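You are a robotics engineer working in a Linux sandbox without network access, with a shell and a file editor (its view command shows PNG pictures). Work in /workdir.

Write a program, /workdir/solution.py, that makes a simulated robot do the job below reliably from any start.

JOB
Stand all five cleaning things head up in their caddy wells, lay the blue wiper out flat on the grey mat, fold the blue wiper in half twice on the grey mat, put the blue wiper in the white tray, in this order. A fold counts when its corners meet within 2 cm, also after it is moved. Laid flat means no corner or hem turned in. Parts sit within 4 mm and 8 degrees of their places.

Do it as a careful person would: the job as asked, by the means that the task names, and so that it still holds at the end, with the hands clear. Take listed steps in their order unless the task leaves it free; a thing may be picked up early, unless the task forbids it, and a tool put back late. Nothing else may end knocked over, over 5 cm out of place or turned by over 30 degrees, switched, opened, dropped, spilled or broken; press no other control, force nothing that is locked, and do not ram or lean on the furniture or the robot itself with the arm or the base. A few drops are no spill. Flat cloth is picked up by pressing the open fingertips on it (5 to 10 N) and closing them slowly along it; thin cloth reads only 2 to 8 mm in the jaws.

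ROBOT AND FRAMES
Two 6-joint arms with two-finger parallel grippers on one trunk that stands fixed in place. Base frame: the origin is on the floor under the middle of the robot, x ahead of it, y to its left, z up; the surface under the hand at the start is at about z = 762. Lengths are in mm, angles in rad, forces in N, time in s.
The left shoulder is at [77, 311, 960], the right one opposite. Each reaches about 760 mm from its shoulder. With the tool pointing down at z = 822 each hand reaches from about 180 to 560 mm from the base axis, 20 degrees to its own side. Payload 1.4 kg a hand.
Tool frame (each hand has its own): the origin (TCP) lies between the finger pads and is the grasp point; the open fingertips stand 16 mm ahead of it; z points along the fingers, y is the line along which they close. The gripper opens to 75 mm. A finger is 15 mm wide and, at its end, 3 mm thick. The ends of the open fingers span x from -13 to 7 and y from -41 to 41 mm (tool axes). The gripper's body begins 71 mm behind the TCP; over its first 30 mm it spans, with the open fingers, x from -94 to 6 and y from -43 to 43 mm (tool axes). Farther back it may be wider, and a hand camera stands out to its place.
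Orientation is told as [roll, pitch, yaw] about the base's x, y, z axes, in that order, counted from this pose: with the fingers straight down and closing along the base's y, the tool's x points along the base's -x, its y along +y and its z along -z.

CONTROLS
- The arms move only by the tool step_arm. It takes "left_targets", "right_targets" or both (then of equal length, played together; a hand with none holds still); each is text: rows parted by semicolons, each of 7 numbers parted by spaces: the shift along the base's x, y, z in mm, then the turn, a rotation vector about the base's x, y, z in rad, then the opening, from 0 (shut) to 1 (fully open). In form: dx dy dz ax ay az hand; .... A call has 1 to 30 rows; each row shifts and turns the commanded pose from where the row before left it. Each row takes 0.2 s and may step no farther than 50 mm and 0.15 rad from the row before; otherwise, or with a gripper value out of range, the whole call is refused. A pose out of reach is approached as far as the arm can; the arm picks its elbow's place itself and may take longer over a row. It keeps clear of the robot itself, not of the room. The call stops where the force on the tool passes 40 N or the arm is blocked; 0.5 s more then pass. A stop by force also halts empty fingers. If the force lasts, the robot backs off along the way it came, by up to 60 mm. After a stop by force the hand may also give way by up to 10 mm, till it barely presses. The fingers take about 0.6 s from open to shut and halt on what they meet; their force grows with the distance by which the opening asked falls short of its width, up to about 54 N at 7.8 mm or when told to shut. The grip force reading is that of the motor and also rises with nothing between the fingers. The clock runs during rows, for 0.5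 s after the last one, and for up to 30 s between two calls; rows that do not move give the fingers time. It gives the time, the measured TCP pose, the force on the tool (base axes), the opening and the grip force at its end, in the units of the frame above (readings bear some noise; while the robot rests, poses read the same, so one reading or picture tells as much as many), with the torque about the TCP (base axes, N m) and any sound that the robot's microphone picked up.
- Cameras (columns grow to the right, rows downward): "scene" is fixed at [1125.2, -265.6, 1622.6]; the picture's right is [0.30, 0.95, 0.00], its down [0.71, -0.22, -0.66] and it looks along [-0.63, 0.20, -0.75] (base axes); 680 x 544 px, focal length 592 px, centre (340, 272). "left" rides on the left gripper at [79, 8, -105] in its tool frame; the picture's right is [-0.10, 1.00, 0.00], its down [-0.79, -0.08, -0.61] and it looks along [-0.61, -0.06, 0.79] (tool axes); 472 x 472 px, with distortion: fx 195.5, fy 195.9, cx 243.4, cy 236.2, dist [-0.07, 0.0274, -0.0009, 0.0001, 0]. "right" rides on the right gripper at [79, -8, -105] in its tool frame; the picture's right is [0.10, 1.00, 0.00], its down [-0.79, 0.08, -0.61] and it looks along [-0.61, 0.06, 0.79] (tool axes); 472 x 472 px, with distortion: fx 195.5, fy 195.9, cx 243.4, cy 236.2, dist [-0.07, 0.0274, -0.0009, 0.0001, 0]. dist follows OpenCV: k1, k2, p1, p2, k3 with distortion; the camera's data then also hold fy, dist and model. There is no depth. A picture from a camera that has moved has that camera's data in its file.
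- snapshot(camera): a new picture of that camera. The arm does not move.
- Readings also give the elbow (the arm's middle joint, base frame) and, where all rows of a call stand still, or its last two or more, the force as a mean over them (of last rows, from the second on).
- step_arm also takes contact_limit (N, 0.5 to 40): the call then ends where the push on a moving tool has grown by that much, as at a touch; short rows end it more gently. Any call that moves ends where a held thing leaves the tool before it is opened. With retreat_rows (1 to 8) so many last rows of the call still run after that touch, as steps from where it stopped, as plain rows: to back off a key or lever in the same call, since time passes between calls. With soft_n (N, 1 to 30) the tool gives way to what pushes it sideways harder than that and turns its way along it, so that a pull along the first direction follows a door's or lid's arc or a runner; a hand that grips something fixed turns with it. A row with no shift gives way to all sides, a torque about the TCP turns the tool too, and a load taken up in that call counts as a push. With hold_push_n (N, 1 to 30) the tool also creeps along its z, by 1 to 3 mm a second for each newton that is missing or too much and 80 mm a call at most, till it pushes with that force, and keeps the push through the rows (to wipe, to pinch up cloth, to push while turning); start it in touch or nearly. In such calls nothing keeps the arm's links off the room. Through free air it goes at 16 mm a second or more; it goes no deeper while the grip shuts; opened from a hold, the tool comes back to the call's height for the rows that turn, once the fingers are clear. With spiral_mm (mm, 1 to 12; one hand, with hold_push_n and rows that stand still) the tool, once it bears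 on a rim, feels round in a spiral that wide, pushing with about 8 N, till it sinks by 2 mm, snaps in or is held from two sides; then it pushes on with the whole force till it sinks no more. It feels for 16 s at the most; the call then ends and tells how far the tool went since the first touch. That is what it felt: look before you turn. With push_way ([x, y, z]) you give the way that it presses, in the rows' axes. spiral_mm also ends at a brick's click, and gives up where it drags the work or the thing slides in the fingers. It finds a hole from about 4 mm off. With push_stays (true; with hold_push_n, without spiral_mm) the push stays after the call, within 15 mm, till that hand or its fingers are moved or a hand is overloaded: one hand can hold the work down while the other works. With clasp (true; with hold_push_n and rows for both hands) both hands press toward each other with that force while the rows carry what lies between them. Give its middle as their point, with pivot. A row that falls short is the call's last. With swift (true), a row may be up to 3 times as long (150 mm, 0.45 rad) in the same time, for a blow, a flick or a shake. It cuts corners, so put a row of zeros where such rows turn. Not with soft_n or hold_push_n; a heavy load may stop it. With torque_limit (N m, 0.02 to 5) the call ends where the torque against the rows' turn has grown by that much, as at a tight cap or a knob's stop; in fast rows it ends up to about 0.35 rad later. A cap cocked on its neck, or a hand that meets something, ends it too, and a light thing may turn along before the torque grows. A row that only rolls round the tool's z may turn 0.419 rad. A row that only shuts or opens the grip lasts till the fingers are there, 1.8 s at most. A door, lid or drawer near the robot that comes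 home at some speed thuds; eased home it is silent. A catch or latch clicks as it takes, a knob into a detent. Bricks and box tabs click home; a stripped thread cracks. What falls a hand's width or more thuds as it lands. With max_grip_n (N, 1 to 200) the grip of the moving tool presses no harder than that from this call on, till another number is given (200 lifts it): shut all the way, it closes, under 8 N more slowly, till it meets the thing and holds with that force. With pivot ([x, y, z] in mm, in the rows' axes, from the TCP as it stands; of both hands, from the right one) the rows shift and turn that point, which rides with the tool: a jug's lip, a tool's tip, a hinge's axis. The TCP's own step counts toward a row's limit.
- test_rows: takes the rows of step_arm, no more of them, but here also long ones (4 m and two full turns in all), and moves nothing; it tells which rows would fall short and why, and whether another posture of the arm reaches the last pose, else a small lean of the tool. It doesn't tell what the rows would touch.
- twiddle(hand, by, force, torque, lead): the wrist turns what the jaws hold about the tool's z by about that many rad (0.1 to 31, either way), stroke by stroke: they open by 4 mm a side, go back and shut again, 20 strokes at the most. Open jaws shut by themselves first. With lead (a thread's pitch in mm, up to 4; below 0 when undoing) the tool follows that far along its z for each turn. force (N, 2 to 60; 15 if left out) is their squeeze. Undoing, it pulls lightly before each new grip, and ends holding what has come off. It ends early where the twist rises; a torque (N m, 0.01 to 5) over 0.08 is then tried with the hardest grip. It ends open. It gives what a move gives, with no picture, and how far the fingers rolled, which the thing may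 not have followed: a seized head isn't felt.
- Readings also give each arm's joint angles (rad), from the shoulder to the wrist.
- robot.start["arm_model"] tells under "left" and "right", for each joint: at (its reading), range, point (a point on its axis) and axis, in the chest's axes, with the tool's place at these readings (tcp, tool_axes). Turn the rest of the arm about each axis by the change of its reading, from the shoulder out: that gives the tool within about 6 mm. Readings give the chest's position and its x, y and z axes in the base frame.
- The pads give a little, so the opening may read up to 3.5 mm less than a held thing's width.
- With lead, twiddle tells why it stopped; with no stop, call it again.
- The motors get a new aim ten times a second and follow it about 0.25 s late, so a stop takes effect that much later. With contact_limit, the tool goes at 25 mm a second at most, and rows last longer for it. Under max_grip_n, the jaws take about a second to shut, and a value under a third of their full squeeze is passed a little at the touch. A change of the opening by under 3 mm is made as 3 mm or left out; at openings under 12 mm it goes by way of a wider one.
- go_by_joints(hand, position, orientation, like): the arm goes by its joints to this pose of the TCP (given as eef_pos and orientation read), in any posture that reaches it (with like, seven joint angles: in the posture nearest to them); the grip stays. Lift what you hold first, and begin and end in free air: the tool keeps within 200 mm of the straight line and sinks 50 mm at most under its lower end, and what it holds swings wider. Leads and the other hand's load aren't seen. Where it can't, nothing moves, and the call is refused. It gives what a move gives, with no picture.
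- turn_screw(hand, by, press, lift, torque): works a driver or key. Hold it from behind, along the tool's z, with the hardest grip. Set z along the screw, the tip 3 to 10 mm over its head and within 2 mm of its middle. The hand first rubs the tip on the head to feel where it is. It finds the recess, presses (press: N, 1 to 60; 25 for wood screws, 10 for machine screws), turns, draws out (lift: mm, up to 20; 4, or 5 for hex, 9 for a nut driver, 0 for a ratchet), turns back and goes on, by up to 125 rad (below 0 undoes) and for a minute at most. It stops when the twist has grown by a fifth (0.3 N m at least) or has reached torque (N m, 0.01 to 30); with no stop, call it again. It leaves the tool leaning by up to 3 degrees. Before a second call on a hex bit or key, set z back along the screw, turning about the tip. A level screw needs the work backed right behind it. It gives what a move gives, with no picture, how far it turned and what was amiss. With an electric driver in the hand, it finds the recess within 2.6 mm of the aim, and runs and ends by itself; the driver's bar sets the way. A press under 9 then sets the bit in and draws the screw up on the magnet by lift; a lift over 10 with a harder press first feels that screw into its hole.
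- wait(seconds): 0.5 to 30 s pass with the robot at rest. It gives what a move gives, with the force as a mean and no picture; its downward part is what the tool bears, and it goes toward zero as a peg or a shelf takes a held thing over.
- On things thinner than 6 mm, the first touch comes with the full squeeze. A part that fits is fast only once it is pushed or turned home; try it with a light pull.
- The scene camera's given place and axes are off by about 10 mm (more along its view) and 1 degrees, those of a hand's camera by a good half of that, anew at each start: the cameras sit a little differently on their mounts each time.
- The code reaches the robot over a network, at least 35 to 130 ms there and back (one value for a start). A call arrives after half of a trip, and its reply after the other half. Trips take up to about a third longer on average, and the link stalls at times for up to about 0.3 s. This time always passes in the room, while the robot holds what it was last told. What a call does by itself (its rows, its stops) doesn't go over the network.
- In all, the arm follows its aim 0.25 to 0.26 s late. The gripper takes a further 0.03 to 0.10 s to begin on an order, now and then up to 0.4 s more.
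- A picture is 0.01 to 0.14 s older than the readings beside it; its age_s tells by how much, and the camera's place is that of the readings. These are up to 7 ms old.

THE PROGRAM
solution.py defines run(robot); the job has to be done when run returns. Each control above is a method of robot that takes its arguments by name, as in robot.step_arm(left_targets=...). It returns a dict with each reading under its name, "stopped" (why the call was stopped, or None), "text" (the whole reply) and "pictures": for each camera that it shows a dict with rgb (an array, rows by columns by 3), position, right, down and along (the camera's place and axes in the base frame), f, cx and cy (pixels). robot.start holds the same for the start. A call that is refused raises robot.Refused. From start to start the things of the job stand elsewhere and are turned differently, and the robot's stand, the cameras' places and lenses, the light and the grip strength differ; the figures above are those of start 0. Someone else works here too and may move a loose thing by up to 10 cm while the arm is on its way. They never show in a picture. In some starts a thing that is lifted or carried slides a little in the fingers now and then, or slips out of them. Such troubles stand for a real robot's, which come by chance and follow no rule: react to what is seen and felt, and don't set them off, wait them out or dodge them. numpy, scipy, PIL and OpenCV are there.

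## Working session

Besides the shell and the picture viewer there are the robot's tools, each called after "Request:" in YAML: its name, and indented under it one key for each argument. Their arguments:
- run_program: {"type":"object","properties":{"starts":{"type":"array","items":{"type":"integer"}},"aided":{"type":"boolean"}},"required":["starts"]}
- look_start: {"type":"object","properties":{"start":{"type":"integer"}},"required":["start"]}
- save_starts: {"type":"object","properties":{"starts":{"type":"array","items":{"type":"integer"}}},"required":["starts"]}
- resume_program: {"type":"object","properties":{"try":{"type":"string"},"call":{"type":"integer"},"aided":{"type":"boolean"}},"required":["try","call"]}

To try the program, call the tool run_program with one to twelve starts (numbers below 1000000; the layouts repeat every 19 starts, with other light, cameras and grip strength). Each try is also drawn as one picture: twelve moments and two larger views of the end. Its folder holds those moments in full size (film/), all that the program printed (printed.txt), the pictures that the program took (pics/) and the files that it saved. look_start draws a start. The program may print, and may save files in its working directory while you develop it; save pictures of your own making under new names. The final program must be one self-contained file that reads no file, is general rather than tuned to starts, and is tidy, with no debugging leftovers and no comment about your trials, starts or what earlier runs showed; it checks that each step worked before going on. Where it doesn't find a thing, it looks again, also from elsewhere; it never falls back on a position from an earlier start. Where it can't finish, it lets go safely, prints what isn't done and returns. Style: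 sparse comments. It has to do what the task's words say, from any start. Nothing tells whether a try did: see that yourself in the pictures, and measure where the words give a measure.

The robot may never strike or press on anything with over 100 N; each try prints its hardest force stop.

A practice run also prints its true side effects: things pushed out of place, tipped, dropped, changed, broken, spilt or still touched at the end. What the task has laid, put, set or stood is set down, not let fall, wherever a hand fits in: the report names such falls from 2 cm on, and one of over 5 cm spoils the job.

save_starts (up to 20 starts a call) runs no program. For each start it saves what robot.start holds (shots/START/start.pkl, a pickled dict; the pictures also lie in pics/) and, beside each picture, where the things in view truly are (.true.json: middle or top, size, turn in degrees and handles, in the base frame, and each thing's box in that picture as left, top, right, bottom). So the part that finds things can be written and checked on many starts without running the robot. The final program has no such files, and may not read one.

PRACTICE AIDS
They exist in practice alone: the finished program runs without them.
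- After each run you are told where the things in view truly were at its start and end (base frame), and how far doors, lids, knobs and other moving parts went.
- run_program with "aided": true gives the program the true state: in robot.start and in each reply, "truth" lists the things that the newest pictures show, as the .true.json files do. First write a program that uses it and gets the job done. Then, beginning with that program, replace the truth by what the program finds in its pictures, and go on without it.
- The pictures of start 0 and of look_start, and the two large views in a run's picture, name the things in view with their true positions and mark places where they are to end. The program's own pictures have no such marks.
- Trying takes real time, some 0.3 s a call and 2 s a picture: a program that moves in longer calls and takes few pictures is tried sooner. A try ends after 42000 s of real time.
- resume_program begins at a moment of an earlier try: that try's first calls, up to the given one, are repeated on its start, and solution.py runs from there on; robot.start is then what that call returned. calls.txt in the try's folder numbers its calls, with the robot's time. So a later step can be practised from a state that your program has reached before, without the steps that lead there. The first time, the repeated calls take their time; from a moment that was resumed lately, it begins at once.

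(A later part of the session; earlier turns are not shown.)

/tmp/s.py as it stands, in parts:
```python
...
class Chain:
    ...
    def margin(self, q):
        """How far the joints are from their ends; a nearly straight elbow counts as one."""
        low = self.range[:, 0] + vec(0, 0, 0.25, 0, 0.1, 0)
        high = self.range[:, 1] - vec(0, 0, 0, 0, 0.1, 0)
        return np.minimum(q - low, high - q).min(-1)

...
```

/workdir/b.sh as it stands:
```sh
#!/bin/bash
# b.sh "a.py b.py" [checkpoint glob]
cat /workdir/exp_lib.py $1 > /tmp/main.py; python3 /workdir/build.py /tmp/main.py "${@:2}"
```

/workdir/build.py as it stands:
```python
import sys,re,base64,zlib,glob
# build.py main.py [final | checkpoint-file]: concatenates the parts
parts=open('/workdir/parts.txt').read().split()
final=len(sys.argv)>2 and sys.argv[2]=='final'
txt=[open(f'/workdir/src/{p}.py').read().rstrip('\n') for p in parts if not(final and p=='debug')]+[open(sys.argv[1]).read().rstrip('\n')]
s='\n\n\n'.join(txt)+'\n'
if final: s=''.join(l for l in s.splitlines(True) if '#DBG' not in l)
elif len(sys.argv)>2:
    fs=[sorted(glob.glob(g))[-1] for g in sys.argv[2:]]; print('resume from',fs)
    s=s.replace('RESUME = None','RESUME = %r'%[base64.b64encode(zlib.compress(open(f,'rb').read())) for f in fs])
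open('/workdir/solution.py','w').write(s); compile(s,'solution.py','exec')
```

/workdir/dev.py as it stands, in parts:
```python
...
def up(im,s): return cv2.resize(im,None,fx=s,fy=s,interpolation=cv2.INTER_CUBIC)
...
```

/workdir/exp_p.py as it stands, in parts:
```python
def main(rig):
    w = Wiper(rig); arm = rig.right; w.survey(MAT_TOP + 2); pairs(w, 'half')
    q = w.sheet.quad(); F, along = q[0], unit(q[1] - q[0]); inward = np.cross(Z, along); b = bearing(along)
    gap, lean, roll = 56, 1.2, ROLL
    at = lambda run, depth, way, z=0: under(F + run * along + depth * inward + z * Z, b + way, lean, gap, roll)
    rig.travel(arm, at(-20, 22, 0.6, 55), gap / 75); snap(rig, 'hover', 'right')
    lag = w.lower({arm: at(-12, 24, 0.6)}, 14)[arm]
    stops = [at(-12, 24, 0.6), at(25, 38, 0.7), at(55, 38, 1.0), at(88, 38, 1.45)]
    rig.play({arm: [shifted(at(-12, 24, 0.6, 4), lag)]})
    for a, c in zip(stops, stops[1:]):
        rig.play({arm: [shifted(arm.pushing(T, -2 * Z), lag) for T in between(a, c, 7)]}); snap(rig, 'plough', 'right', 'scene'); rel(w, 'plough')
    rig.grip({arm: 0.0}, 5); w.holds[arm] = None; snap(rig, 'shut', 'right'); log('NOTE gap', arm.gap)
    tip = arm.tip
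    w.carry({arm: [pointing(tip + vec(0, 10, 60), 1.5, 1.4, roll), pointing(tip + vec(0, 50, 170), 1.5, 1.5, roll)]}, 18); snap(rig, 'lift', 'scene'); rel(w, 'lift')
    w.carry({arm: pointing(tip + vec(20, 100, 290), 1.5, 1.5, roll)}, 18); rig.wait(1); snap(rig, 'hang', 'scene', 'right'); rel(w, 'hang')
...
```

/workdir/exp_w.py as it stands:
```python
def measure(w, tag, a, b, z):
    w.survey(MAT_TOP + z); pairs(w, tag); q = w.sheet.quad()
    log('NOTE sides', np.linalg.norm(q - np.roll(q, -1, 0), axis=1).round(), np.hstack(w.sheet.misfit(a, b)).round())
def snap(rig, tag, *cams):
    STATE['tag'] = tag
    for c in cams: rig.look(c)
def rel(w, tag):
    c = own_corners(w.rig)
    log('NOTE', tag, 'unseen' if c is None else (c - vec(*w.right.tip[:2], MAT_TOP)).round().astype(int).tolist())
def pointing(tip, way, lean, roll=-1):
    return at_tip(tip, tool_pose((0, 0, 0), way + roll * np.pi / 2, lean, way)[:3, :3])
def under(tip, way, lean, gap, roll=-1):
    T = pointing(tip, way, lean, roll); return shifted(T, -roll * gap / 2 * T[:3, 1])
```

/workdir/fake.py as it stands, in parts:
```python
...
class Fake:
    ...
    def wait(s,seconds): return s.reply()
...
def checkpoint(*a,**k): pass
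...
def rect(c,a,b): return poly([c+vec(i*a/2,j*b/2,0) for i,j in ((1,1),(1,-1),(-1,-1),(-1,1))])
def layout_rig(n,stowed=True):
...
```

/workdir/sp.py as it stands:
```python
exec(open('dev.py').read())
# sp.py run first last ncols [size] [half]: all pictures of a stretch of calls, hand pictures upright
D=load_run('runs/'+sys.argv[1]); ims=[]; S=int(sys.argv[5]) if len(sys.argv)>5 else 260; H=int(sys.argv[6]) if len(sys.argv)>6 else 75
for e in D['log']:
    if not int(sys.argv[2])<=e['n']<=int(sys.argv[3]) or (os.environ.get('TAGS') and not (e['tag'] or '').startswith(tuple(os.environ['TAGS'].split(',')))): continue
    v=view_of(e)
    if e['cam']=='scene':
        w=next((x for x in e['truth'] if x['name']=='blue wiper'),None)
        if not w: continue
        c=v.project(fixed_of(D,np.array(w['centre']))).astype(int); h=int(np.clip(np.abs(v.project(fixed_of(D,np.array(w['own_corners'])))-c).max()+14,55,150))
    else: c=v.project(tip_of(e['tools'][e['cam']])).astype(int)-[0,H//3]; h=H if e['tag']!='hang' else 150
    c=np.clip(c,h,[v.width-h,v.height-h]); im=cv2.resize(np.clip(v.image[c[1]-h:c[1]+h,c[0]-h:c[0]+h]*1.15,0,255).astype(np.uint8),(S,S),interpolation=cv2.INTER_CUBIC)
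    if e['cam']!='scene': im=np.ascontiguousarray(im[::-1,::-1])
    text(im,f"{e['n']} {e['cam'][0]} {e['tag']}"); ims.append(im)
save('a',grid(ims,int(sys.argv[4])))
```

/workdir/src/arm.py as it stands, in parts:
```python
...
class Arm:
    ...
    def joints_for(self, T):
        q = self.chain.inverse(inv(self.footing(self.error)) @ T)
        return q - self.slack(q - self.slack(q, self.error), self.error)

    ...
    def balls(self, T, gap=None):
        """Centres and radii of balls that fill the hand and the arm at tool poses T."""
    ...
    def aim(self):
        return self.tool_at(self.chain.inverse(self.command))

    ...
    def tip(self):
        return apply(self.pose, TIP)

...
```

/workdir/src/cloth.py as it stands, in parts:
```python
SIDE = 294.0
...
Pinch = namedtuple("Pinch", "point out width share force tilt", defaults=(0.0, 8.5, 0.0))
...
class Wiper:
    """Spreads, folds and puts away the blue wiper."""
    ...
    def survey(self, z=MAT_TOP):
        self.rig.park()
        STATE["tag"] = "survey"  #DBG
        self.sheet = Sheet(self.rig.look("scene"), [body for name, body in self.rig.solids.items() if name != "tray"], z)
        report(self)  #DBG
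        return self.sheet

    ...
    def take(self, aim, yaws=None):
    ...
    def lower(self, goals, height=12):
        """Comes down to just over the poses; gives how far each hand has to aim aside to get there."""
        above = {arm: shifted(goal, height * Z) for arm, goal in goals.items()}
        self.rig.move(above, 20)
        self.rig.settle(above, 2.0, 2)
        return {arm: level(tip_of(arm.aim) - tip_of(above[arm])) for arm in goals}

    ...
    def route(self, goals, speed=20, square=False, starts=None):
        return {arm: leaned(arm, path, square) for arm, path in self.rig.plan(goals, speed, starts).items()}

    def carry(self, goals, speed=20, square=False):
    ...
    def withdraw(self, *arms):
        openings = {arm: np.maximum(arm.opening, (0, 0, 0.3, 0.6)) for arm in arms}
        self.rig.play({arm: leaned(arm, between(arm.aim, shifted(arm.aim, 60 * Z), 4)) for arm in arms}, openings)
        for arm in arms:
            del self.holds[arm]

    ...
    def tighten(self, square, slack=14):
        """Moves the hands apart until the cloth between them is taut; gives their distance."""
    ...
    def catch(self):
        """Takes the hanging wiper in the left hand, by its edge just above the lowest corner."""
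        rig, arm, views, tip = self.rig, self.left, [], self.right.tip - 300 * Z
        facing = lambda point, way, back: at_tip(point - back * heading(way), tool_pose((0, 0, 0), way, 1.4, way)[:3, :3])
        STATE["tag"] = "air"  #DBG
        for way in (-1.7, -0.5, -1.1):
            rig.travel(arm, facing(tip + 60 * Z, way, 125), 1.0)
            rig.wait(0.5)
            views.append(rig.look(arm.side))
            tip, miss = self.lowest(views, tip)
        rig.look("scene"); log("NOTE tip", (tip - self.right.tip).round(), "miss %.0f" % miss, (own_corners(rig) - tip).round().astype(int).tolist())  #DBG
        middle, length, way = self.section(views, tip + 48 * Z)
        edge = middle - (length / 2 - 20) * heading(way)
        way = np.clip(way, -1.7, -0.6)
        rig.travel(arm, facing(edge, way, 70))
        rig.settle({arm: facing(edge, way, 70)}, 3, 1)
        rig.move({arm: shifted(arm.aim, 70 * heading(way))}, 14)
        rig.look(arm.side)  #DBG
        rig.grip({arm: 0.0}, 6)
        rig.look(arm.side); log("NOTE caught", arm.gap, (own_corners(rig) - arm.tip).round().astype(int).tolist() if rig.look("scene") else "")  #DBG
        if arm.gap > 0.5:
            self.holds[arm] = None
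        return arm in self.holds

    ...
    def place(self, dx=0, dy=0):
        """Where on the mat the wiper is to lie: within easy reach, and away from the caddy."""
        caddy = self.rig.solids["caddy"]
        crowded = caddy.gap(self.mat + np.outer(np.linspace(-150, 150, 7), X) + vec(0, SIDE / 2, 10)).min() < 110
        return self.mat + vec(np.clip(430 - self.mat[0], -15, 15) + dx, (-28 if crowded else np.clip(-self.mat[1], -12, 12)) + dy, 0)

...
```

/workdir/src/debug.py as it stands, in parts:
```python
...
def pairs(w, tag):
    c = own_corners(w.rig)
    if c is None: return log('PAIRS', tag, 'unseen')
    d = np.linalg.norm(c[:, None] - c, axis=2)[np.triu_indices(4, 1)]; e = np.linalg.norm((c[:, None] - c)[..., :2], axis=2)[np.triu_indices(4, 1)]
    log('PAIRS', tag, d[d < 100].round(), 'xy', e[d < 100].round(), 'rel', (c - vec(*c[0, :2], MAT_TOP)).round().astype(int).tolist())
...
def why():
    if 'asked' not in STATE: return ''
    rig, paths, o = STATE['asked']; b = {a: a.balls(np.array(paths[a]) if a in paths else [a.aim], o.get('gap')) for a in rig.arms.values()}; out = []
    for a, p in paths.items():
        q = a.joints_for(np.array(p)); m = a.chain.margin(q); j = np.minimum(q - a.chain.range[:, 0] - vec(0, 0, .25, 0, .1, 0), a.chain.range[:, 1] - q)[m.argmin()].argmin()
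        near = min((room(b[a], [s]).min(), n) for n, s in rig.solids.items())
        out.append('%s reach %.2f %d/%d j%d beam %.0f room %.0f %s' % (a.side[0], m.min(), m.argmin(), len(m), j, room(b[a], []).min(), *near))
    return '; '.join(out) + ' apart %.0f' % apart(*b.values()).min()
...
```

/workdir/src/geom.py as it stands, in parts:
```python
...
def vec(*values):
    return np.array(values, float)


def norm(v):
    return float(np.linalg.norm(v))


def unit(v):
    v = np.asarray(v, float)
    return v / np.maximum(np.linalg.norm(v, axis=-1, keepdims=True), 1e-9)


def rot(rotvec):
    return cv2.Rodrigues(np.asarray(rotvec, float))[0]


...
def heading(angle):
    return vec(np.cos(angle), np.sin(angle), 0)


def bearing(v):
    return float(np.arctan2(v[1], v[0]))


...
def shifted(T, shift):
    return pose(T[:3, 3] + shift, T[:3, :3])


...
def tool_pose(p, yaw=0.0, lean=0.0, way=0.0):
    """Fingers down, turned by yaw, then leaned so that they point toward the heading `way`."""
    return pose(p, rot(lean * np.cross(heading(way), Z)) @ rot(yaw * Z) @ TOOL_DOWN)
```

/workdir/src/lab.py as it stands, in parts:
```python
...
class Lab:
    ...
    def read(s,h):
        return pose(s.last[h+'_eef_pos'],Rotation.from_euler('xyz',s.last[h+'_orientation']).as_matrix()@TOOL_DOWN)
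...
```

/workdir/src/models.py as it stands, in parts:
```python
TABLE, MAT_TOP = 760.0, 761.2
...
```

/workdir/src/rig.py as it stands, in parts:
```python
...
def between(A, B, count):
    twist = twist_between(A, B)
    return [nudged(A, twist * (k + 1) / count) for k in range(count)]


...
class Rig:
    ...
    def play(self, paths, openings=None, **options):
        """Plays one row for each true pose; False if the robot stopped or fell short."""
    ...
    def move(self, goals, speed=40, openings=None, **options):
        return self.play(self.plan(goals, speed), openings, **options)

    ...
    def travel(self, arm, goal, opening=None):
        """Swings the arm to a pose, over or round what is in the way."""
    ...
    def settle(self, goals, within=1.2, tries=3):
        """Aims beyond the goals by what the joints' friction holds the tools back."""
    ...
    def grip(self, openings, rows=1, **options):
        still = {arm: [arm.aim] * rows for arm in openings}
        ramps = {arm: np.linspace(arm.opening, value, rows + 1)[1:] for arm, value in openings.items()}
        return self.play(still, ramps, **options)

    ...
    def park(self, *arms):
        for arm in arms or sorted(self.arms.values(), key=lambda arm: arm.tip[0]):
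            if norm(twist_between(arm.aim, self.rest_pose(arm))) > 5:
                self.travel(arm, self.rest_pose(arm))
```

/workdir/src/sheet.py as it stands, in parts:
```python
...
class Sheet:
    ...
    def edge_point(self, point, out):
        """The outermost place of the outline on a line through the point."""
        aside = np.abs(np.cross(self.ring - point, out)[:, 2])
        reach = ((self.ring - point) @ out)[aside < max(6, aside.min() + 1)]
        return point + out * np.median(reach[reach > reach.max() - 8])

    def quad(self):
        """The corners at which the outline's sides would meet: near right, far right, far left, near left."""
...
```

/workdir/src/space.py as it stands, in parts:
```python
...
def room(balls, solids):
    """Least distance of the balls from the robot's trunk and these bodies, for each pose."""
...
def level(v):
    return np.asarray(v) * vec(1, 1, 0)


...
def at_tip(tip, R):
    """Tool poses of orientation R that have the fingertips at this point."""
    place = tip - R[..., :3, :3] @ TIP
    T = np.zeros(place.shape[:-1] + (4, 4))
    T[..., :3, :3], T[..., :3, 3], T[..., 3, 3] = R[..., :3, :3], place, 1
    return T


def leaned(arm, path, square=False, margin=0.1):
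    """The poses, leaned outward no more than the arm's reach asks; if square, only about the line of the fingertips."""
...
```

```bash
cd /workdir
cat > exp_t.py <<'EOF'
def fold_again(w):
    rig, L, R = w.rig, w.left, w.right
    def midline(sheet):
        q = sheet.quad(); near, far = (q[0] + q[3]) / 2, (q[1] + q[2]) / 2; way = unit(far - near)
        return sheet.edge_point(near, -way), sheet.edge_point(far, way), way
    def first(sheet):
        near, far, way = midline(sheet); return {L: Pinch(near + 9 * way, np.cross(Z, way), 42)}
    w.take(first, {L: 0.0}); near, far, way = midline(w.sheet)
    tilted = lambda tip, tilt, way=X, lean=0: at_tip(tip, rot(tilt * way) @ tool_pose((0, 0, 0), bearing(way), lean, bearing(way))[:3, :3])
    w.carry({L: [tilted(near + 11 * way + 40 * Z, -0.3, way), tilted(near + 18 * way + 62 * Z, -1.0, way)]}, 12); snap(rig, 'tent', 'scene')
    spot = far - 14 * way + 5 * Z; goal = leaned(R, tilted(spot, 0.1, way))[0]
    rig.travel(R, leaned(R, shifted(goal, 65 * Z))[0], 0.9); snap(rig, 'hover', 'right')
    lag = w.lower({R: goal}, 35)[R]; rig.move({R: shifted(goal, lag)}, 10); snap(rig, 'astride', 'right'); log('NOTE tip', R.tip - spot)
    rig.grip({R: 0.0}, 8); w.holds[R] = None; snap(rig, 'shut', 'right'); log('NOTE gap', R.gap)
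    span = norm(L.tip - R.tip); middle = level(L.tip + R.tip) / 2 + MAT_TOP * Z
    def both(spot, tilt, way=X):
        return {L: tilted(spot - span / 2 * way, tilt - 1.0, way, 0.1), R: tilted(spot + span / 2 * way, tilt, way)}
    join = lambda poses: {arm: [p[arm] for p in poses] for arm in (L, R)}
    w.carry(join([both(middle + 75 * Z, 0.4, way), both(middle + 145 * Z, 0.5)]), 15)
    span = w.tighten(False, 9) + 4; snap(rig, 'hang', 'scene')
    end = vec(max(300, w.mat[0] - 175) + span / 2, -70, MAT_TOP); drop, drag = 127, 80
    steps = ((drop + drag - 10, drop + 12, 0.6), (drop + drag - 80, drop - 21, 0.6), (drag - 25, 40, 0.8), (drag - 55, 22, 1.0), (0, 12, 1.0))
    path = [both(end + vec(0, back, z), tilt) for back, z, tilt in steps]
    w.carry(join(path[:1]), 18); w.carry(join(path[1:3]), 15); snap(rig, 'touch', 'scene'); w.carry(join(path[3:]), 15); snap(rig, 'down', 'scene', 'right', 'left')
    rig.play(w.route({L: [L.aim, shifted(L.aim, vec(-10, 0, 35))], R: [R.aim, shifted(R.aim, vec(10, -35, 3))]}, 8), {L: 0.25, R: 0.25})
    w.withdraw(L, R)
def main(rig):
    w = Wiper(rig); w.survey(MAT_TOP + 2); pairs(w, 'half')
    try: fold_again(w)
    except Trouble as t: log('TROUBLE', t, why()); return
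    measure(w, 'quarter', SIDE / 2, SIDE / 2, 4); checkpoint(rig, 'quarter')
EOF
cat > /tmp/t3.py <<'EOF'
exec(open('/workdir/fake.py').read()); exec(open('/workdir/exp_w.py').read()); exec(open('/workdir/exp_t.py').read())
def snap(*a): pass
def log(*a): pass
for n in range(19):
    rig=layout_rig(n); rig.robot.taut=125; w=Wiper(rig); rig.park()
    m=w.mat; w.sheet=rect(vec(max(m[0]-170,315)+73,min(w.place()[1],m[1]-np.clip(m[1]/2,-12,42)),MAT_TOP),147,294)
    try: fold_again(w); rig.park(); print(n,m[:2],'ok')
    except Trouble as t: print(n,m[:2],t,rig.robot.n,why())
EOF
python3 /tmp/t3.py
```

```text
0 [455. -50.] ok
1 [ 455. -100.] ok
2 [405. -50.] ok
3 [405.  50.] ok
4 [505.  50.] ok
5 [505.   0.] ok
6 [405.   0.] ok
7 [405. 100.] a move lies beyond the right arm's reach 11 r reach 0.15 17/18 j2 beam 175 room 96 tray apart 8
8 [455.  50.] ok
9 [455. 100.] a move lies beyond the right arm's reach 11 r reach 0.14 17/18 j2 beam 175 room 98 tray apart 8
10 [455.   0.] ok
11 [405.   0.] ok
12 [405.  50.] ok
13 [505.   0.] ok
14 [405.  50.] ok
15 [455.  50.] ok
16 [ 505. -100.] ok
17 [405. -50.] ok
18 [ 455. -100.] ok
```

```bash
cd /workdir && sed -i 's/goal = leaned(R, tilted(spot, 0.1, way))\[0\]/goal = shifted(leaned(R, tilted(spot + 35 * Z, 0.1, way))[0], -35 * Z)/' exp_t.py && sed -i 's/range(19)/(4,7,9)/' /tmp/t3.py && python3 /tmp/t3.py && ./b.sh "exp_w.py exp_t.py" runs/057_start7/cp_0159_half.pkl
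```

```text
4 [505.  50.] ok
7 [405. 100.] ok
9 [455. 100.] ok
resume from ['runs/057_start7/cp_0159_half.pkl']
```

Request:
resume_program:
  try: "057_start7"
  call: 159
  aided: true

```text
start 7: the program ran to its end; ended at 319 s after 34 calls; force stops 0; side effects: none; picture: runs/062_start7/film.png
truly, at the start (base frame, mm): cleaning caddy middle [527.0, 471.0, 778.0], turned -147.0 degrees; alcohol dispenser middle [405.0, 338.0, 806.0], turned -57.0 degrees; swab tube middle [371.0, 465.0, 803.0], turned -90.0 degrees; flux pen middle [244.0, 432.0, 777.0], turned 0.0 degrees; board brush middle [288.0, 425.0, 776.0], turned -3.0 degrees; cleaning gel bottle middle [229.0, 342.0, 804.0], turned -93.0 degrees; blue wiper middle [313.0, -239.0, 779.0], its own corners [[264.0, -199.0, 761.0], [279.0, -318.0, 770.0], [318.0, -296.0, 789.0], [380.0, -165.0, 761.0]], 27% lying open; grey mat top [405.0, 100.0, 762.0], turned -90.0 degrees; wiper tray top [618.0, -209.0, 764.0], turned -77.0 degrees; white tray middle [618.0, -209.0, 772.0], turned -77.0 degrees
truly, at the end (base frame, mm): cleaning caddy middle [527.0, 471.0, 778.0], turned -147.0 degrees; alcohol dispenser middle [405.0, 338.0, 806.0], turned -57.0 degrees; swab tube middle [371.0, 465.0, 803.0], turned -90.0 degrees; flux pen middle [244.0, 432.0, 777.0], turned 0.0 degrees; board brush middle [288.0, 425.0, 776.0], turned -3.0 degrees; cleaning gel bottle middle [229.0, 342.0, 804.0], turned -93.0 degrees; blue wiper middle [372.0, -32.0, 770.0], its own corners [[458.0, 36.0, 766.0], [460.0, 14.0, 764.0], [416.0, 16.0, 763.0], [422.0, 35.0, 763.0]], 26% lying open; grey mat top [405.0, 100.0, 762.0], turned -90.0 degrees; wiper tray top [618.0, -209.0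, 764.0], turned -77.0 degrees
```

```bash
cd /workdir && grep -v "SURVEY\|register\|refined" runs/062_start7/dbg.txt | tail -30; rm -f v/a.png; python3 sp.py 062_start7 169 300 4 340 100
```

```text
[261 #160] PAIRS half [4. 7.] xy [4. 6.] rel [[0, 0, 3], [1, -4, 3], [9, -288, 3], [3, -290, 0]]
[268 #165] pressed left [ 0.3 -1.2  0.6] [-0.5 -0.2  9.6]
[274 #169] lifted left GAP 2.2
[288 #176] NOTE tip [-2.2 -3.1  3.1]
[292 #178] NOTE gap 2.5
[296 #180] span 128 [ 1.9 -1.4  0.8] [5.  2.7 0.2]
[319 #193] PAIRS quarter [22. 47. 36. 44. 43. 20.] xy [22. 47. 36. 44. 43. 20.] rel [[0, 0, 5], [2, -22, 3], [-42, -20, 2], [-36, -1, 2]]
[319 #193] NOTE sides [157. 147. 152. 164.] [17. 12. 11.  7.  8.  4.]
```

View /workdir/v/a.png

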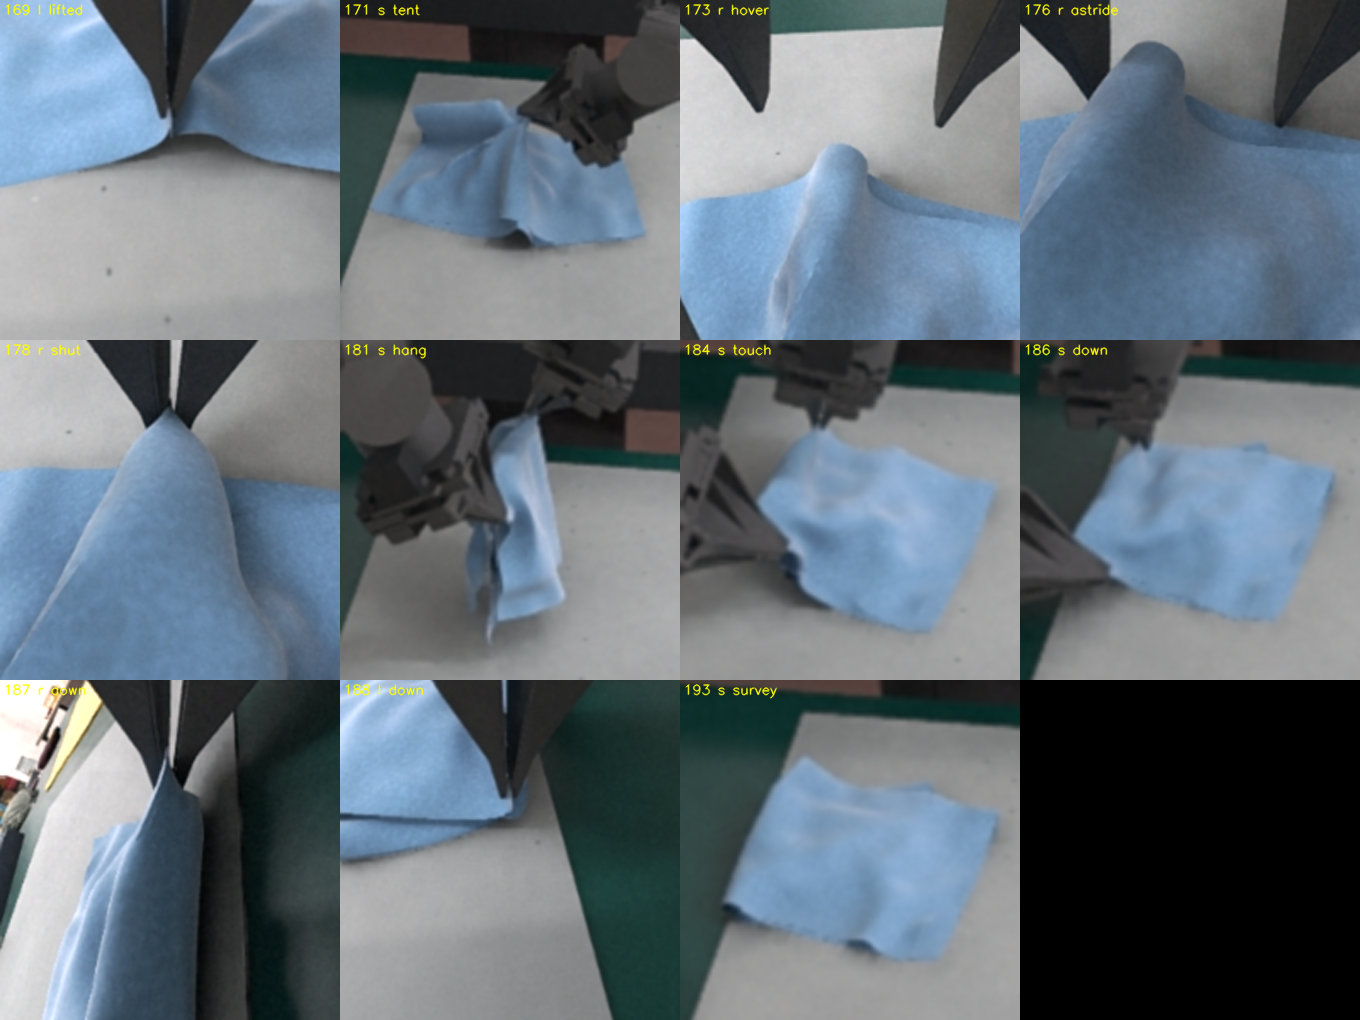

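```bash
cd /workdir
cat > exp_s.py <<'EOF'
def level_pose(tip, way, lean, roll):
    return at_tip(tip, tool_pose((0, 0, 0), way + roll, lean, way)[:3, :3])
def fold_again(w):
    rig, L, R = w.rig, w.left, w.right
    def first(sheet):
        q = sheet.quad(); along = unit(q[0] - q[3]); out = np.cross(along, Z)
        return {R: Pinch(sheet.edge_point(q[3] + 22 * along, out) - 13 * out, out, 42, 1, 9, 0.04)}
    w.take(first, {R: np.pi / 2})
    top = vec(390, min(R.tip[1] - 70, 60), MAT_TOP + 215)
    w.carry({R: [shifted(R.aim, 50 * Z), level_pose(top, np.pi / 2, 0.35, 0)]}, 18); rig.wait(0.5); snap(rig, 'lifted', 'scene')
    c = own_corners(rig); pair = c[np.argsort(np.linalg.norm(c - R.tip, axis=1))[:2]] if c is not None else [R.tip - 125 * Z] * 2
    log('NOTE pair', pair - R.tip); pair = np.mean(pair, 0); up = unit(R.tip + 20 * Y - pair); slope = np.arctan2(-up[1], up[2])
    at = lambda depth: level_pose(pair + 62 * up - depth * rot(slope * X) @ Y, -np.pi / 2, np.pi / 2 - slope, 0)
    log('NOTE slope %.2f' % slope)
    rig.travel(L, at(-55), 0.85); rig.settle({L: at(-55)}, 3, 1); snap(rig, 'facing', 'left')
    rig.move({L: shifted(L.aim, 88 * L.aim[:3, 2])}, 14); snap(rig, 'in', 'left', 'scene')
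    rig.grip({L: 0.0}, 6); w.holds[L] = None; log('NOTE gap', L.gap)
    rig.grip({R: 0.5}, 3); del w.holds[R]; rig.move({R: shifted(R.aim, -55 * R.aim[:3, 2])}, 15); rig.park(R); snap(rig, 'held', 'scene', 'left')
    x, end = max(300, w.mat[0] - 180) + 75, w.mat[1] - np.clip(w.mat[1] / 2, -30, 30)
    at = lambda y, z, lean=1.55, dx=0: level_pose(vec(x + dx, end + y, MAT_TOP + z), -np.pi / 2, lean, np.pi / 2)
    w.carry({L: [level_pose(L.tip + 70 * Z, -np.pi / 2, 1.55, np.pi / 4), at(60, 305)]}, 18); rig.wait(1); snap(rig, 'hang', 'scene', 'left'); rel(w, 'hang', L)
    w.carry({L: [at(60, 285), at(0, 245), at(-70, 190), at(-150, 135)]}, 15); snap(rig, 'half', 'scene'); rel(w, 'half', L)
    c = own_corners(rig)
    if c is None: low, off = vec(x - 62, end + 20, MAT_TOP), vec(-62, 33, 0)
    else: order = np.argsort(c[:, 2]); low, off = c[order[:2]].mean(0), c[order[2:]].mean(0) - L.tip
    dx, y = low[0] + 62 - x, low[1] - 30 - end
    w.carry({L: [at(y - 120, 118, 1.5, dx), at(y - 60, 85, 1.4, dx), at(y - 20, 50, 1.3, dx), at(y, 22, 1.15, dx)]}, 12); snap(rig, 'down', 'scene', 'left'); rel(w, 'down', L)
    opened = shifted(L.aim, 9 * L.aim[:3, 1] * np.sign(L.aim[2, 1]))
    rig.play({L: between(L.aim, opened, 3)}, {L: np.linspace(0, 0.3, 4)[1:]}); rig.move({L: shifted(L.aim, 55 * Y)}, 10); w.withdraw(L)
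def rel(w, tag, arm):
    c = own_corners(w.rig)
    log('NOTE', tag, 'unseen' if c is None else (c - vec(*arm.tip[:2], MAT_TOP)).round().astype(int).tolist(), 'z', round(arm.tip[2] - MAT_TOP))
def main(rig):
    w = Wiper(rig); w.survey(MAT_TOP + 2); pairs(w, 'half')
    try: fold_again(w)
    except Trouble as t: log('TROUBLE', t, why()); return
    measure(w, 'quarter', SIDE / 2, SIDE / 2, 4); checkpoint(rig, 'quarter')
EOF
cat > /tmp/t3.py <<'EOF'
exec(open('/workdir/fake.py').read()); exec(open('/workdir/exp_w.py').read()); exec(open('/workdir/exp_s.py').read())
def snap(*a): pass
def log(*a): pass
def own_corners(*a): pass
for n in range(19):
    rig=layout_rig(n); w=Wiper(rig); rig.park()
    m=w.mat; w.sheet=rect(vec(max(m[0]-170,315)+73,min(w.place()[1],m[1]-np.clip(m[1]/2,-12,42)),MAT_TOP),147,294)
    try: fold_again(w); rig.park(); print(n,m[:2],'ok')
    except Trouble as t: print(n,m[:2],t,rig.robot.n,why())
EOF
python3 /tmp/t3.py
```

```text
0 [455. -50.] there is no free way for the left arm 11 l reach -1.08 27/28 j3 beam 161 room 98 caddy apart 33
1 [ 455. -100.] there is no free way for the left arm 11 l reach -0.46 25/26 j3 beam 161 room 98 board brush apart 33
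2 [405. -50.] there is no free way for the left arm 11 l reach -0.72 26/27 j3 beam 161 room 64 board brush apart 33
3 [405.  50.] there is no free way for the left arm 11 l reach -1.55 41/42 j3 beam 130 room 94 alcohol dispenser apart 41
4 [505.  50.] a move lies beyond the right arm's reach 8 r reach 0.09 21/22 j2 beam 118 room 118 alcohol dispenser apart 147
5 [505.   0.] there is no free way for the left arm 11 l reach -1.20 28/29 j3 beam 161 room 140 alcohol dispenser apart 33
6 [405.   0.] there is no free way for the left arm 11 l reach -1.21 28/29 j3 beam 161 room 140 alcohol dispenser apart 33
7 [405. 100.] there is no free way for the left arm 11 l reach -1.55 81/82 j3 beam 87 room 23 caddy apart 35
8 [455.  50.] there is no free way for the left arm 11 l reach -1.54 41/42 j3 beam 130 room 101 board brush apart 41
9 [455. 100.] there is no free way for the left arm 11 l reach -1.55 81/82 j3 beam 87 room 41 alcohol dispenser apart 35
10 [455.   0.] there is no free way for the left arm 11 l reach -1.21 28/29 j3 beam 161 room 140 alcohol dispenser apart 33
11 [405.   0.] there is no free way for the left arm 11 l reach -1.59 32/33 j3 beam 161 room 3 alcohol dispenser apart 36
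12 [405.  50.] there is no room for the left arm 11 r reach 0.18 12/13 j3 beam 136 room 136 alcohol dispenser apart 152
13 [505.   0.] there is no free way for the left arm 11 l reach -1.21 28/29 j3 beam 161 room 140 alcohol dispenser apart 33
14 [405.  50.] there is no free way for the left arm 11 l reach -1.55 81/82 j3 beam 87 room -42 gel bottle apart 35
15 [455.  50.] there is no free way for the left arm 11 l reach -1.55 81/82 j3 beam 86 room 83 flux pen apart 35
16 [ 505. -100.] there is no free way for the left arm 11 l reach -0.65 25/26 j3 beam 161 room 140 alcohol dispenser apart 33
17 [405. -50.] there is no free way for the left arm 11 l reach -1.08 27/28 j3 beam 161 room 24 caddy apart 33
18 [ 455. -100.] there is no free way for the left arm 11 l reach -0.45 25/26 j3 beam 161 room 89 alcohol dispenser apart 33
```

```bash
cd /workdir && cat > /tmp/t4.py <<'EOF'
exec(open('/workdir/fake.py').read()); exec(open('/workdir/exp_w.py').read()); exec(open('/workdir/exp_s.py').read())
rig=layout_rig(7); arm=rig.left; print(arm.chain.range.round(2).T)
pts=[(x,y) for x in (350,400,450) for y in (-60,0,60,120)]
print(' '*22,'   '.join('%d,%d'%p for p in pts))
for z,lean,roll in ((140,1.3,0),(140,1.55,0),(240,1.3,0),(305,1.55,1),(140,1.55,1),(80,1.4,1),(22,1.15,1),(22,1.0,1),(140,1.55,-1),(22,1.1,-1)):
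  for way in (-0.7,-0.95,-1.2):
    out=[]
    for x,y in pts:
        T=level_pose(vec(x,y,MAT_TOP+z),way,lean,roll*np.pi/2); b=arm.balls([T],20)
        out.append('%5.2f/%-3.0f'%(arm.chain.margin(arm.joints_for(T)),min(99,room(b,[]).min())))
    print('%3d %.2f %2d %5.2f'%(z,lean,roll,way),' '.join(out))
EOF
python3 /tmp/t4.py
```

```text
[[-2.58 -1.54  0.03 -1.54  0.03 -2.06]
 [ 3.02  2.06  3.05  1.54  3.11  2.06]]
                       350,-60   350,0   350,60   350,120   400,-60   400,0   400,60   400,120   450,-60   450,0   450,60   450,120
140 1.30  0 -0.70  0.56/26   0.36/26   0.20/26   0.09/26   0.67/76   0.50/76   0.35/76   0.25/76   0.72/99   0.66/99   0.53/99   0.44/99 
140 1.30  0 -0.95  0.54/54   0.37/54   0.24/54   0.17/54   0.67/99   0.53/99   0.41/99   0.35/99   0.74/99   0.70/99   0.60/99   0.55/99 
140 1.30  0 -1.20  0.59/87   0.44/87   0.35/87   0.32/87   0.75/99   0.62/99   0.54/99   0.40/99   0.82/99   0.69/99   0.54/99   0.39/99 
140 1.55  0 -0.70  0.03/37  -0.11/37  -0.26/37  -0.40/37   0.10/83  -0.01/83  -0.12/83  -0.20/83   0.19/99   0.09/99   0.00/99  -0.05/99 
140 1.55  0 -0.95  0.01/62  -0.11/62  -0.21/62  -0.28/62   0.10/99   0.00/99  -0.07/99  -0.10/99   0.20/99   0.12/99   0.06/99   0.03/99 
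140 1.55  0 -1.20  0.04/92  -0.05/92  -0.11/92  -0.11/92   0.15/99   0.07/99   0.03/99   0.03/99   0.26/99   0.19/99   0.16/99   0.16/99 
240 1.30  0 -0.70  0.75/81   0.58/81   0.46/81   0.39/81   0.86/99   0.70/99   0.58/99   0.50/99   1.00/99   0.84/99   0.72/99   0.65/99 
240 1.30  0 -0.95  0.73/98   0.59/98   0.49/98   0.45/98   0.86/99   0.72/99   0.63/99   0.59/99   1.02/99   0.89/99   0.79/99   0.68/99 
240 1.30  0 -1.20  0.78/99   0.66/99   0.59/99   0.42/99   0.89/99   0.75/99   0.58/99   0.40/99   0.82/99   0.69/99   0.54/99   0.39/99 
305 1.55  1 -0.70  0.48/99   0.38/99   0.28/99   0.24/99   0.48/99   0.49/99   0.43/99   0.38/99   0.48/99   0.49/99   0.49/99   0.50/99 
305 1.55  1 -0.95  0.49/99   0.45/99   0.37/99   0.35/99   0.49/99   0.50/99   0.50/99   0.51/99   0.49/99   0.50/99   0.51/99   0.50/99 
305 1.55  1 -1.20  0.50/99   0.50/99   0.44/99   0.22/99   0.50/99   0.51/99   0.41/99   0.22/99   0.50/99   0.51/99   0.38/99   0.22/99 
140 1.55  1 -0.70 -0.23/11  -0.42/11  -0.60/11  -0.72/11  -0.11/50  -0.24/50  -0.35/50  -0.42/50   0.02/95  -0.09/95  -0.17/95  -0.21/95 
140 1.55  1 -0.95 -0.19/19  -0.32/19  -0.42/19  -0.46/19  -0.05/60  -0.15/60  -0.21/60  -0.23/60   0.09/99   0.01/99  -0.04/99  -0.05/99 
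140 1.55  1 -1.20 -0.08/35  -0.17/35  -0.23/35  -0.21/35   0.06/79  -0.01/79  -0.05/79  -0.03/79   0.20/99   0.14/99   0.11/99   0.12/99 
 80 1.40  1 -0.70 -0.16/-10 -0.35/-10 -0.54/-10 -0.63/-10 -0.02/39  -0.17/39  -0.28/39  -0.32/39   0.11/89   0.00/89  -0.07/89  -0.09/89 
 80 1.40  1 -0.95 -0.10/1   -0.23/1   -0.31/1   -0.27/1    0.05/50  -0.04/50  -0.08/50  -0.04/50   0.20/99   0.13/99   0.11/99   0.15/99 
 80 1.40  1 -1.20  0.05/20  -0.02/20  -0.00/20   0.19/20   0.21/70   0.17/70   0.20/70   0.26/70   0.37/99   0.34/99   0.38/99   0.26/99 
 22 1.15  1 -0.70  0.18/-4  -0.00/-4  -0.15/-4  -0.21/-4   0.30/46   0.17/46   0.08/46   0.07/46   0.43/96   0.33/96   0.27/96   0.28/96 
 22 1.15  1 -0.95  0.24/6    0.13/6    0.09/6    0.19/6    0.39/56   0.32/56   0.31/56   0.40/56   0.54/99   0.49/99   0.50/99   0.58/99 
 22 1.15  1 -1.20  0.41/23   0.39/23   0.46/23   0.44/23   0.58/73   0.58/73   0.57/73   0.43/73   0.75/99   0.66/99   0.54/99   0.43/99 
 22 1.00  1 -0.70  0.40/4    0.38/4    0.26/4    0.19/4    0.46/54   0.51/54   0.45/54   0.38/54   0.51/99   0.59/99   0.61/99   0.59/99 
 22 1.00  1 -0.95  0.57/11   0.48/11   0.38/11   0.34/11   0.66/61   0.65/61   0.58/61   0.54/61   0.70/99   0.79/99   0.79/99   0.74/99 
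 22 1.00  1 -1.20  0.74/27   0.62/27   0.55/27   0.54/27   0.87/77   0.79/77   0.67/77   0.56/77   0.85/99   0.75/99   0.65/99   0.56/99 
140 1.55 -1 -0.70 -0.12/11  -0.33/11  -0.60/11  -0.96/11  -0.05/29  -0.22/29  -0.42/29  -0.62/29   0.04/69  -0.11/69  -0.25/69  -0.38/69 
140 1.55 -1 -0.95 -0.21/18  -0.42/18  -0.68/18  -0.94/18  -0.11/53  -0.27/53  -0.43/53  -0.56/53  -0.00/98  -0.13/98  -0.24/98  -0.32/98 
140 1.55 -1 -1.20 -0.24/46  -0.41/46  -0.59/46  -0.69/46  -0.11/90  -0.24/90  -0.34/90  -0.39/90   0.02/99  -0.08/99  -0.15/99  -0.18/99 
 22 1.10 -1 -0.70  0.44/-11  0.23/-11 -0.02/-11 -0.31/-11  0.49/29   0.31/29   0.12/29  -0.04/29   0.57/77   0.41/77   0.28/77   0.18/77 
 22 1.10 -1 -0.95  0.31/9    0.12/9   -0.08/9   -0.23/9    0.41/55   0.26/55   0.14/55   0.10/55   0.42/99   0.36/99   0.27/99   0.15/99 
 22 1.10 -1 -1.20  0.31/43   0.18/43   0.11/43  -0.08/43   0.29/91   0.20/91   0.07/91  -0.13/91   0.23/99   0.15/99   0.02/99  -0.17/99 
```

```bash
cd /workdir && cat > exp_s.py <<'EOF'
def level_pose(tip, way, lean, roll):
    return at_tip(tip, tool_pose((0, 0, 0), way + roll, lean, way)[:3, :3])
WAY = -1.1
def fold_again(w):
    rig, L, R = w.rig, w.left, w.right
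    u = heading(WAY); v = np.cross(Z, u)
    def first(sheet):
        q = sheet.quad(); along = unit(q[0] - q[3]); out = np.cross(along, Z)
        return {R: Pinch(sheet.edge_point(q[3] + 22 * along, out) - 13 * out, out, 42, 1, 9, 0.04)}
    w.take(first, {R: np.pi / 2})
    top = vec(375, min(R.tip[1] - 105, 50), MAT_TOP + 215)
    w.carry({R: [shifted(R.aim, vec(0, -10, 50)), level_pose(top, WAY + np.pi, 0.25, 0)]}, 18); rig.wait(0.5); snap(rig, 'lifted', 'scene')
    c = own_corners(rig); pair = c[np.argsort(np.linalg.norm(c - R.tip, axis=1))[:2]] if c is not None else [R.tip - 125 * Z] * 2
    log('NOTE pair', pair - R.tip); pair = np.mean(pair, 0); up = unit(R.tip - 20 * u - pair); slope = np.arctan2(up @ u, up[2])
    log('NOTE slope %.2f' % slope)
    T = level_pose(pair + 62 * up, WAY, 1.35, 0); at = lambda depth: shifted(T, depth * T[:3, 2])
    rig.travel(L, at(-55), 0.85); rig.settle({L: at(-55)}, 3, 1); snap(rig, 'facing', 'left')
    rig.move({L: shifted(L.aim, 88 * L.aim[:3, 2])}, 14); snap(rig, 'in', 'left', 'scene')
    rig.grip({L: 0.0}, 6); w.holds[L] = None; log('NOTE gap', L.gap)
    rig.grip({R: 0.5}, 3); del w.holds[R]; rig.play(w.route({R: shifted(R.aim, -55 * R.aim[:3, 2])}, 15)); rig.park(R); snap(rig, 'held', 'scene', 'left')
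    end = vec(400, 35 + 0.25 * w.mat[1], MAT_TOP)
    at = lambda run, z, lean=1.4, aside=0: level_pose(end + run * u + aside * v + z * Z, WAY, lean, np.pi / 2)
    w.carry({L: [level_pose(L.tip + 70 * Z, WAY, 1.4, np.pi / 4), at(-60, 305, 1.5)]}, 18); rig.wait(1); snap(rig, 'hang', 'scene', 'left'); rel(w, 'hang', L)
    w.carry({L: [at(-60, 285, 1.5), at(0, 245, 1.5), at(70, 190), at(150, 135)]}, 15); snap(rig, 'half', 'scene'); rel(w, 'half', L)
    c = own_corners(rig)
    low = end - 62 * v - 20 * u if c is None else c[np.argsort(c[:, 2])[:2]].mean(0)
    aside, run = (low - end) @ v + 62, (low - end) @ u + 30
    w.carry({L: [at(run + 120, 118, 1.4, aside), at(run + 60, 85, 1.3, aside), at(run + 20, 50, 1.25, aside), at(run, 22, 1.15, aside)]}, 12); snap(rig, 'down', 'scene', 'left'); rel(w, 'down', L)
    opened = shifted(L.aim, 9 * L.aim[:3, 1] * np.sign(L.aim[2, 1]))
    rig.play({L: between(L.aim, opened, 3)}, {L: np.linspace(0, 0.3, 4)[1:]}); rig.move({L: shifted(L.aim, -50 * u + 8 * Z)}, 10); w.withdraw(L)
def rel(w, tag, arm):
    c = own_corners(w.rig); u = heading(WAY)
    log('NOTE', tag, 'unseen' if c is None else ((c - vec(*arm.tip[:2], MAT_TOP)) @ rot(WAY * Z)).round().astype(int).tolist(), 'z', round(arm.tip[2] - MAT_TOP))
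def main(rig):
    w = Wiper(rig); w.survey(MAT_TOP + 2); pairs(w, 'half')
    try: fold_again(w)
    except Trouble as t: log('TROUBLE', t, why()); return
    measure(w, 'quarter', SIDE / 2, SIDE / 2, 4); checkpoint(rig, 'quarter')
EOF
python3 /tmp/t3.py
```

```text
0 [455. -50.] ok
1 [ 455. -100.] ok
2 [405. -50.] ok
3 [405.  50.] ok
4 [505.  50.] a move lies beyond the right arm's reach 8 r reach 0.09 21/22 j2 beam 118 room 118 alcohol dispenser apart 147
5 [505.   0.] ok
6 [405.   0.] ok
7 [405. 100.] ok
8 [455.  50.] ok
9 [455. 100.] ok
10 [455.   0.] ok
11 [405.   0.] ok
12 [405.  50.] ok
13 [505.   0.] ok
14 [405.  50.] ok
15 [455.  50.] ok
16 [ 505. -100.] ok
17 [405. -50.] ok
18 [ 455. -100.] ok
```

```bash
cd /workdir && ./b.sh "exp_w.py exp_s.py" runs/057_start7/cp_0159_half.pkl
```

```text
resume from ['runs/057_start7/cp_0159_half.pkl']
```

Request:
resume_program:
  try: "057_start7"
  call: 159
  aided: true

```text
start 7: the program ran to its end; ended at 328 s after 38 calls; force stops 0; side effects: none; picture: runs/063_start7/film.png
truly, at the start (base frame, mm): cleaning caddy middle [527.0, 471.0, 778.0], turned -147.0 degrees; alcohol dispenser middle [405.0, 338.0, 806.0], turned -57.0 degrees; swab tube middle [371.0, 465.0, 803.0], turned -90.0 degrees; flux pen middle [244.0, 432.0, 777.0], turned 0.0 degrees; board brush middle [288.0, 425.0, 776.0], turned -3.0 degrees; cleaning gel bottle middle [229.0, 342.0, 804.0], turned -93.0 degrees; blue wiper middle [313.0, -239.0, 779.0], its own corners [[264.0, -199.0, 761.0], [279.0, -318.0, 770.0], [318.0, -296.0, 789.0], [380.0, -165.0, 761.0]], 27% lying open; grey mat top [405.0, 100.0, 762.0], turned -90.0 degrees; wiper tray top [618.0, -209.0, 764.0], turned -77.0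 degrees; white tray middle [618.0, -209.0, 772.0], turned -77.0 degrees
truly, at the end (base frame, mm): cleaning caddy middle [527.0, 471.0, 778.0], turned -147.0 degrees; alcohol dispenser middle [405.0, 338.0, 806.0], turned -57.0 degrees; swab tube middle [371.0, 465.0, 803.0], turned -90.0 degrees; flux pen middle [244.0, 432.0, 777.0], turned 0.0 degrees; board brush middle [288.0, 425.0, 776.0], turned -3.0 degrees; cleaning gel bottle middle [229.0, 342.0, 804.0], turned -93.0 degrees; blue wiper middle [440.0, 15.0, 776.0], its own corners [[373.0, 54.0, 774.0], [386.0, 50.0, 776.0], [368.0, 64.0, 763.0], [355.0, 42.0, 763.0]], 17% lying open; grey mat top [405.0, 100.0, 762.0], turned -90.0 degrees; wiper tray top [618.0, -209.0, 764.0], turned -77.0 degrees
```

```bash
cd /workdir && cat > lv.sh <<'EOF'
#!/bin/bash
# lv.sh first [ncols size half]: log and pictures of the newest run
d=$(ls -d runs/* | tail -1); grep -v "SURVEY\|register\|refined\|pressed" $d/dbg.txt | tail -${LINES_:-30} | cut -c1-170; rm -f v/a.png; python3 sp.py ${d#runs/} $1 ${LAST:-9999} ${2:-5} ${3:-280} ${4:-110}
EOF
chmod +x lv.sh; ./lv.sh 165
```

```text
[261 #160] PAIRS half [4. 7.] xy [4. 6.] rel [[0, 0, 3], [1, -4, 3], [9, -288, 3], [3, -290, 0]]
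[276 #169] lifted right GAP 9.0
[280 #172] NOTE pair [[ -32.8   24.  -113.4]
 [ -34.7   17.9 -130.4]]
[280 #172] NOTE slope 0.11
[295 #178] NOTE gap 1.8
[311 #187] NOTE hang [[-24, -48, 267], [-32, -33, 265], [-4, -45, 47], [13, -43, 44]] z 300
[316 #189] NOTE half [[-30, -45, 107], [-39, -31, 106], [-174, -27, 2], [-165, -46, 2]] z 136
[320 #192] NOTE down [[-25, -61, 21], [-19, -44, 16], [-36, -55, 2], [-24, -77, 2]] z 25
[328 #197] PAIRS quarter [14. 16. 24. 26. 35. 26.] xy [14. 11. 22. 23. 32. 26.] rel [[0, 0, 13], [13, -4, 15], [-5, 10, 2], [-18, -12, 2]]
[328 #197] NOTE sides [ 80. 118. 125. 151.] [67.  8.  6.  0. 12. 14.]
```

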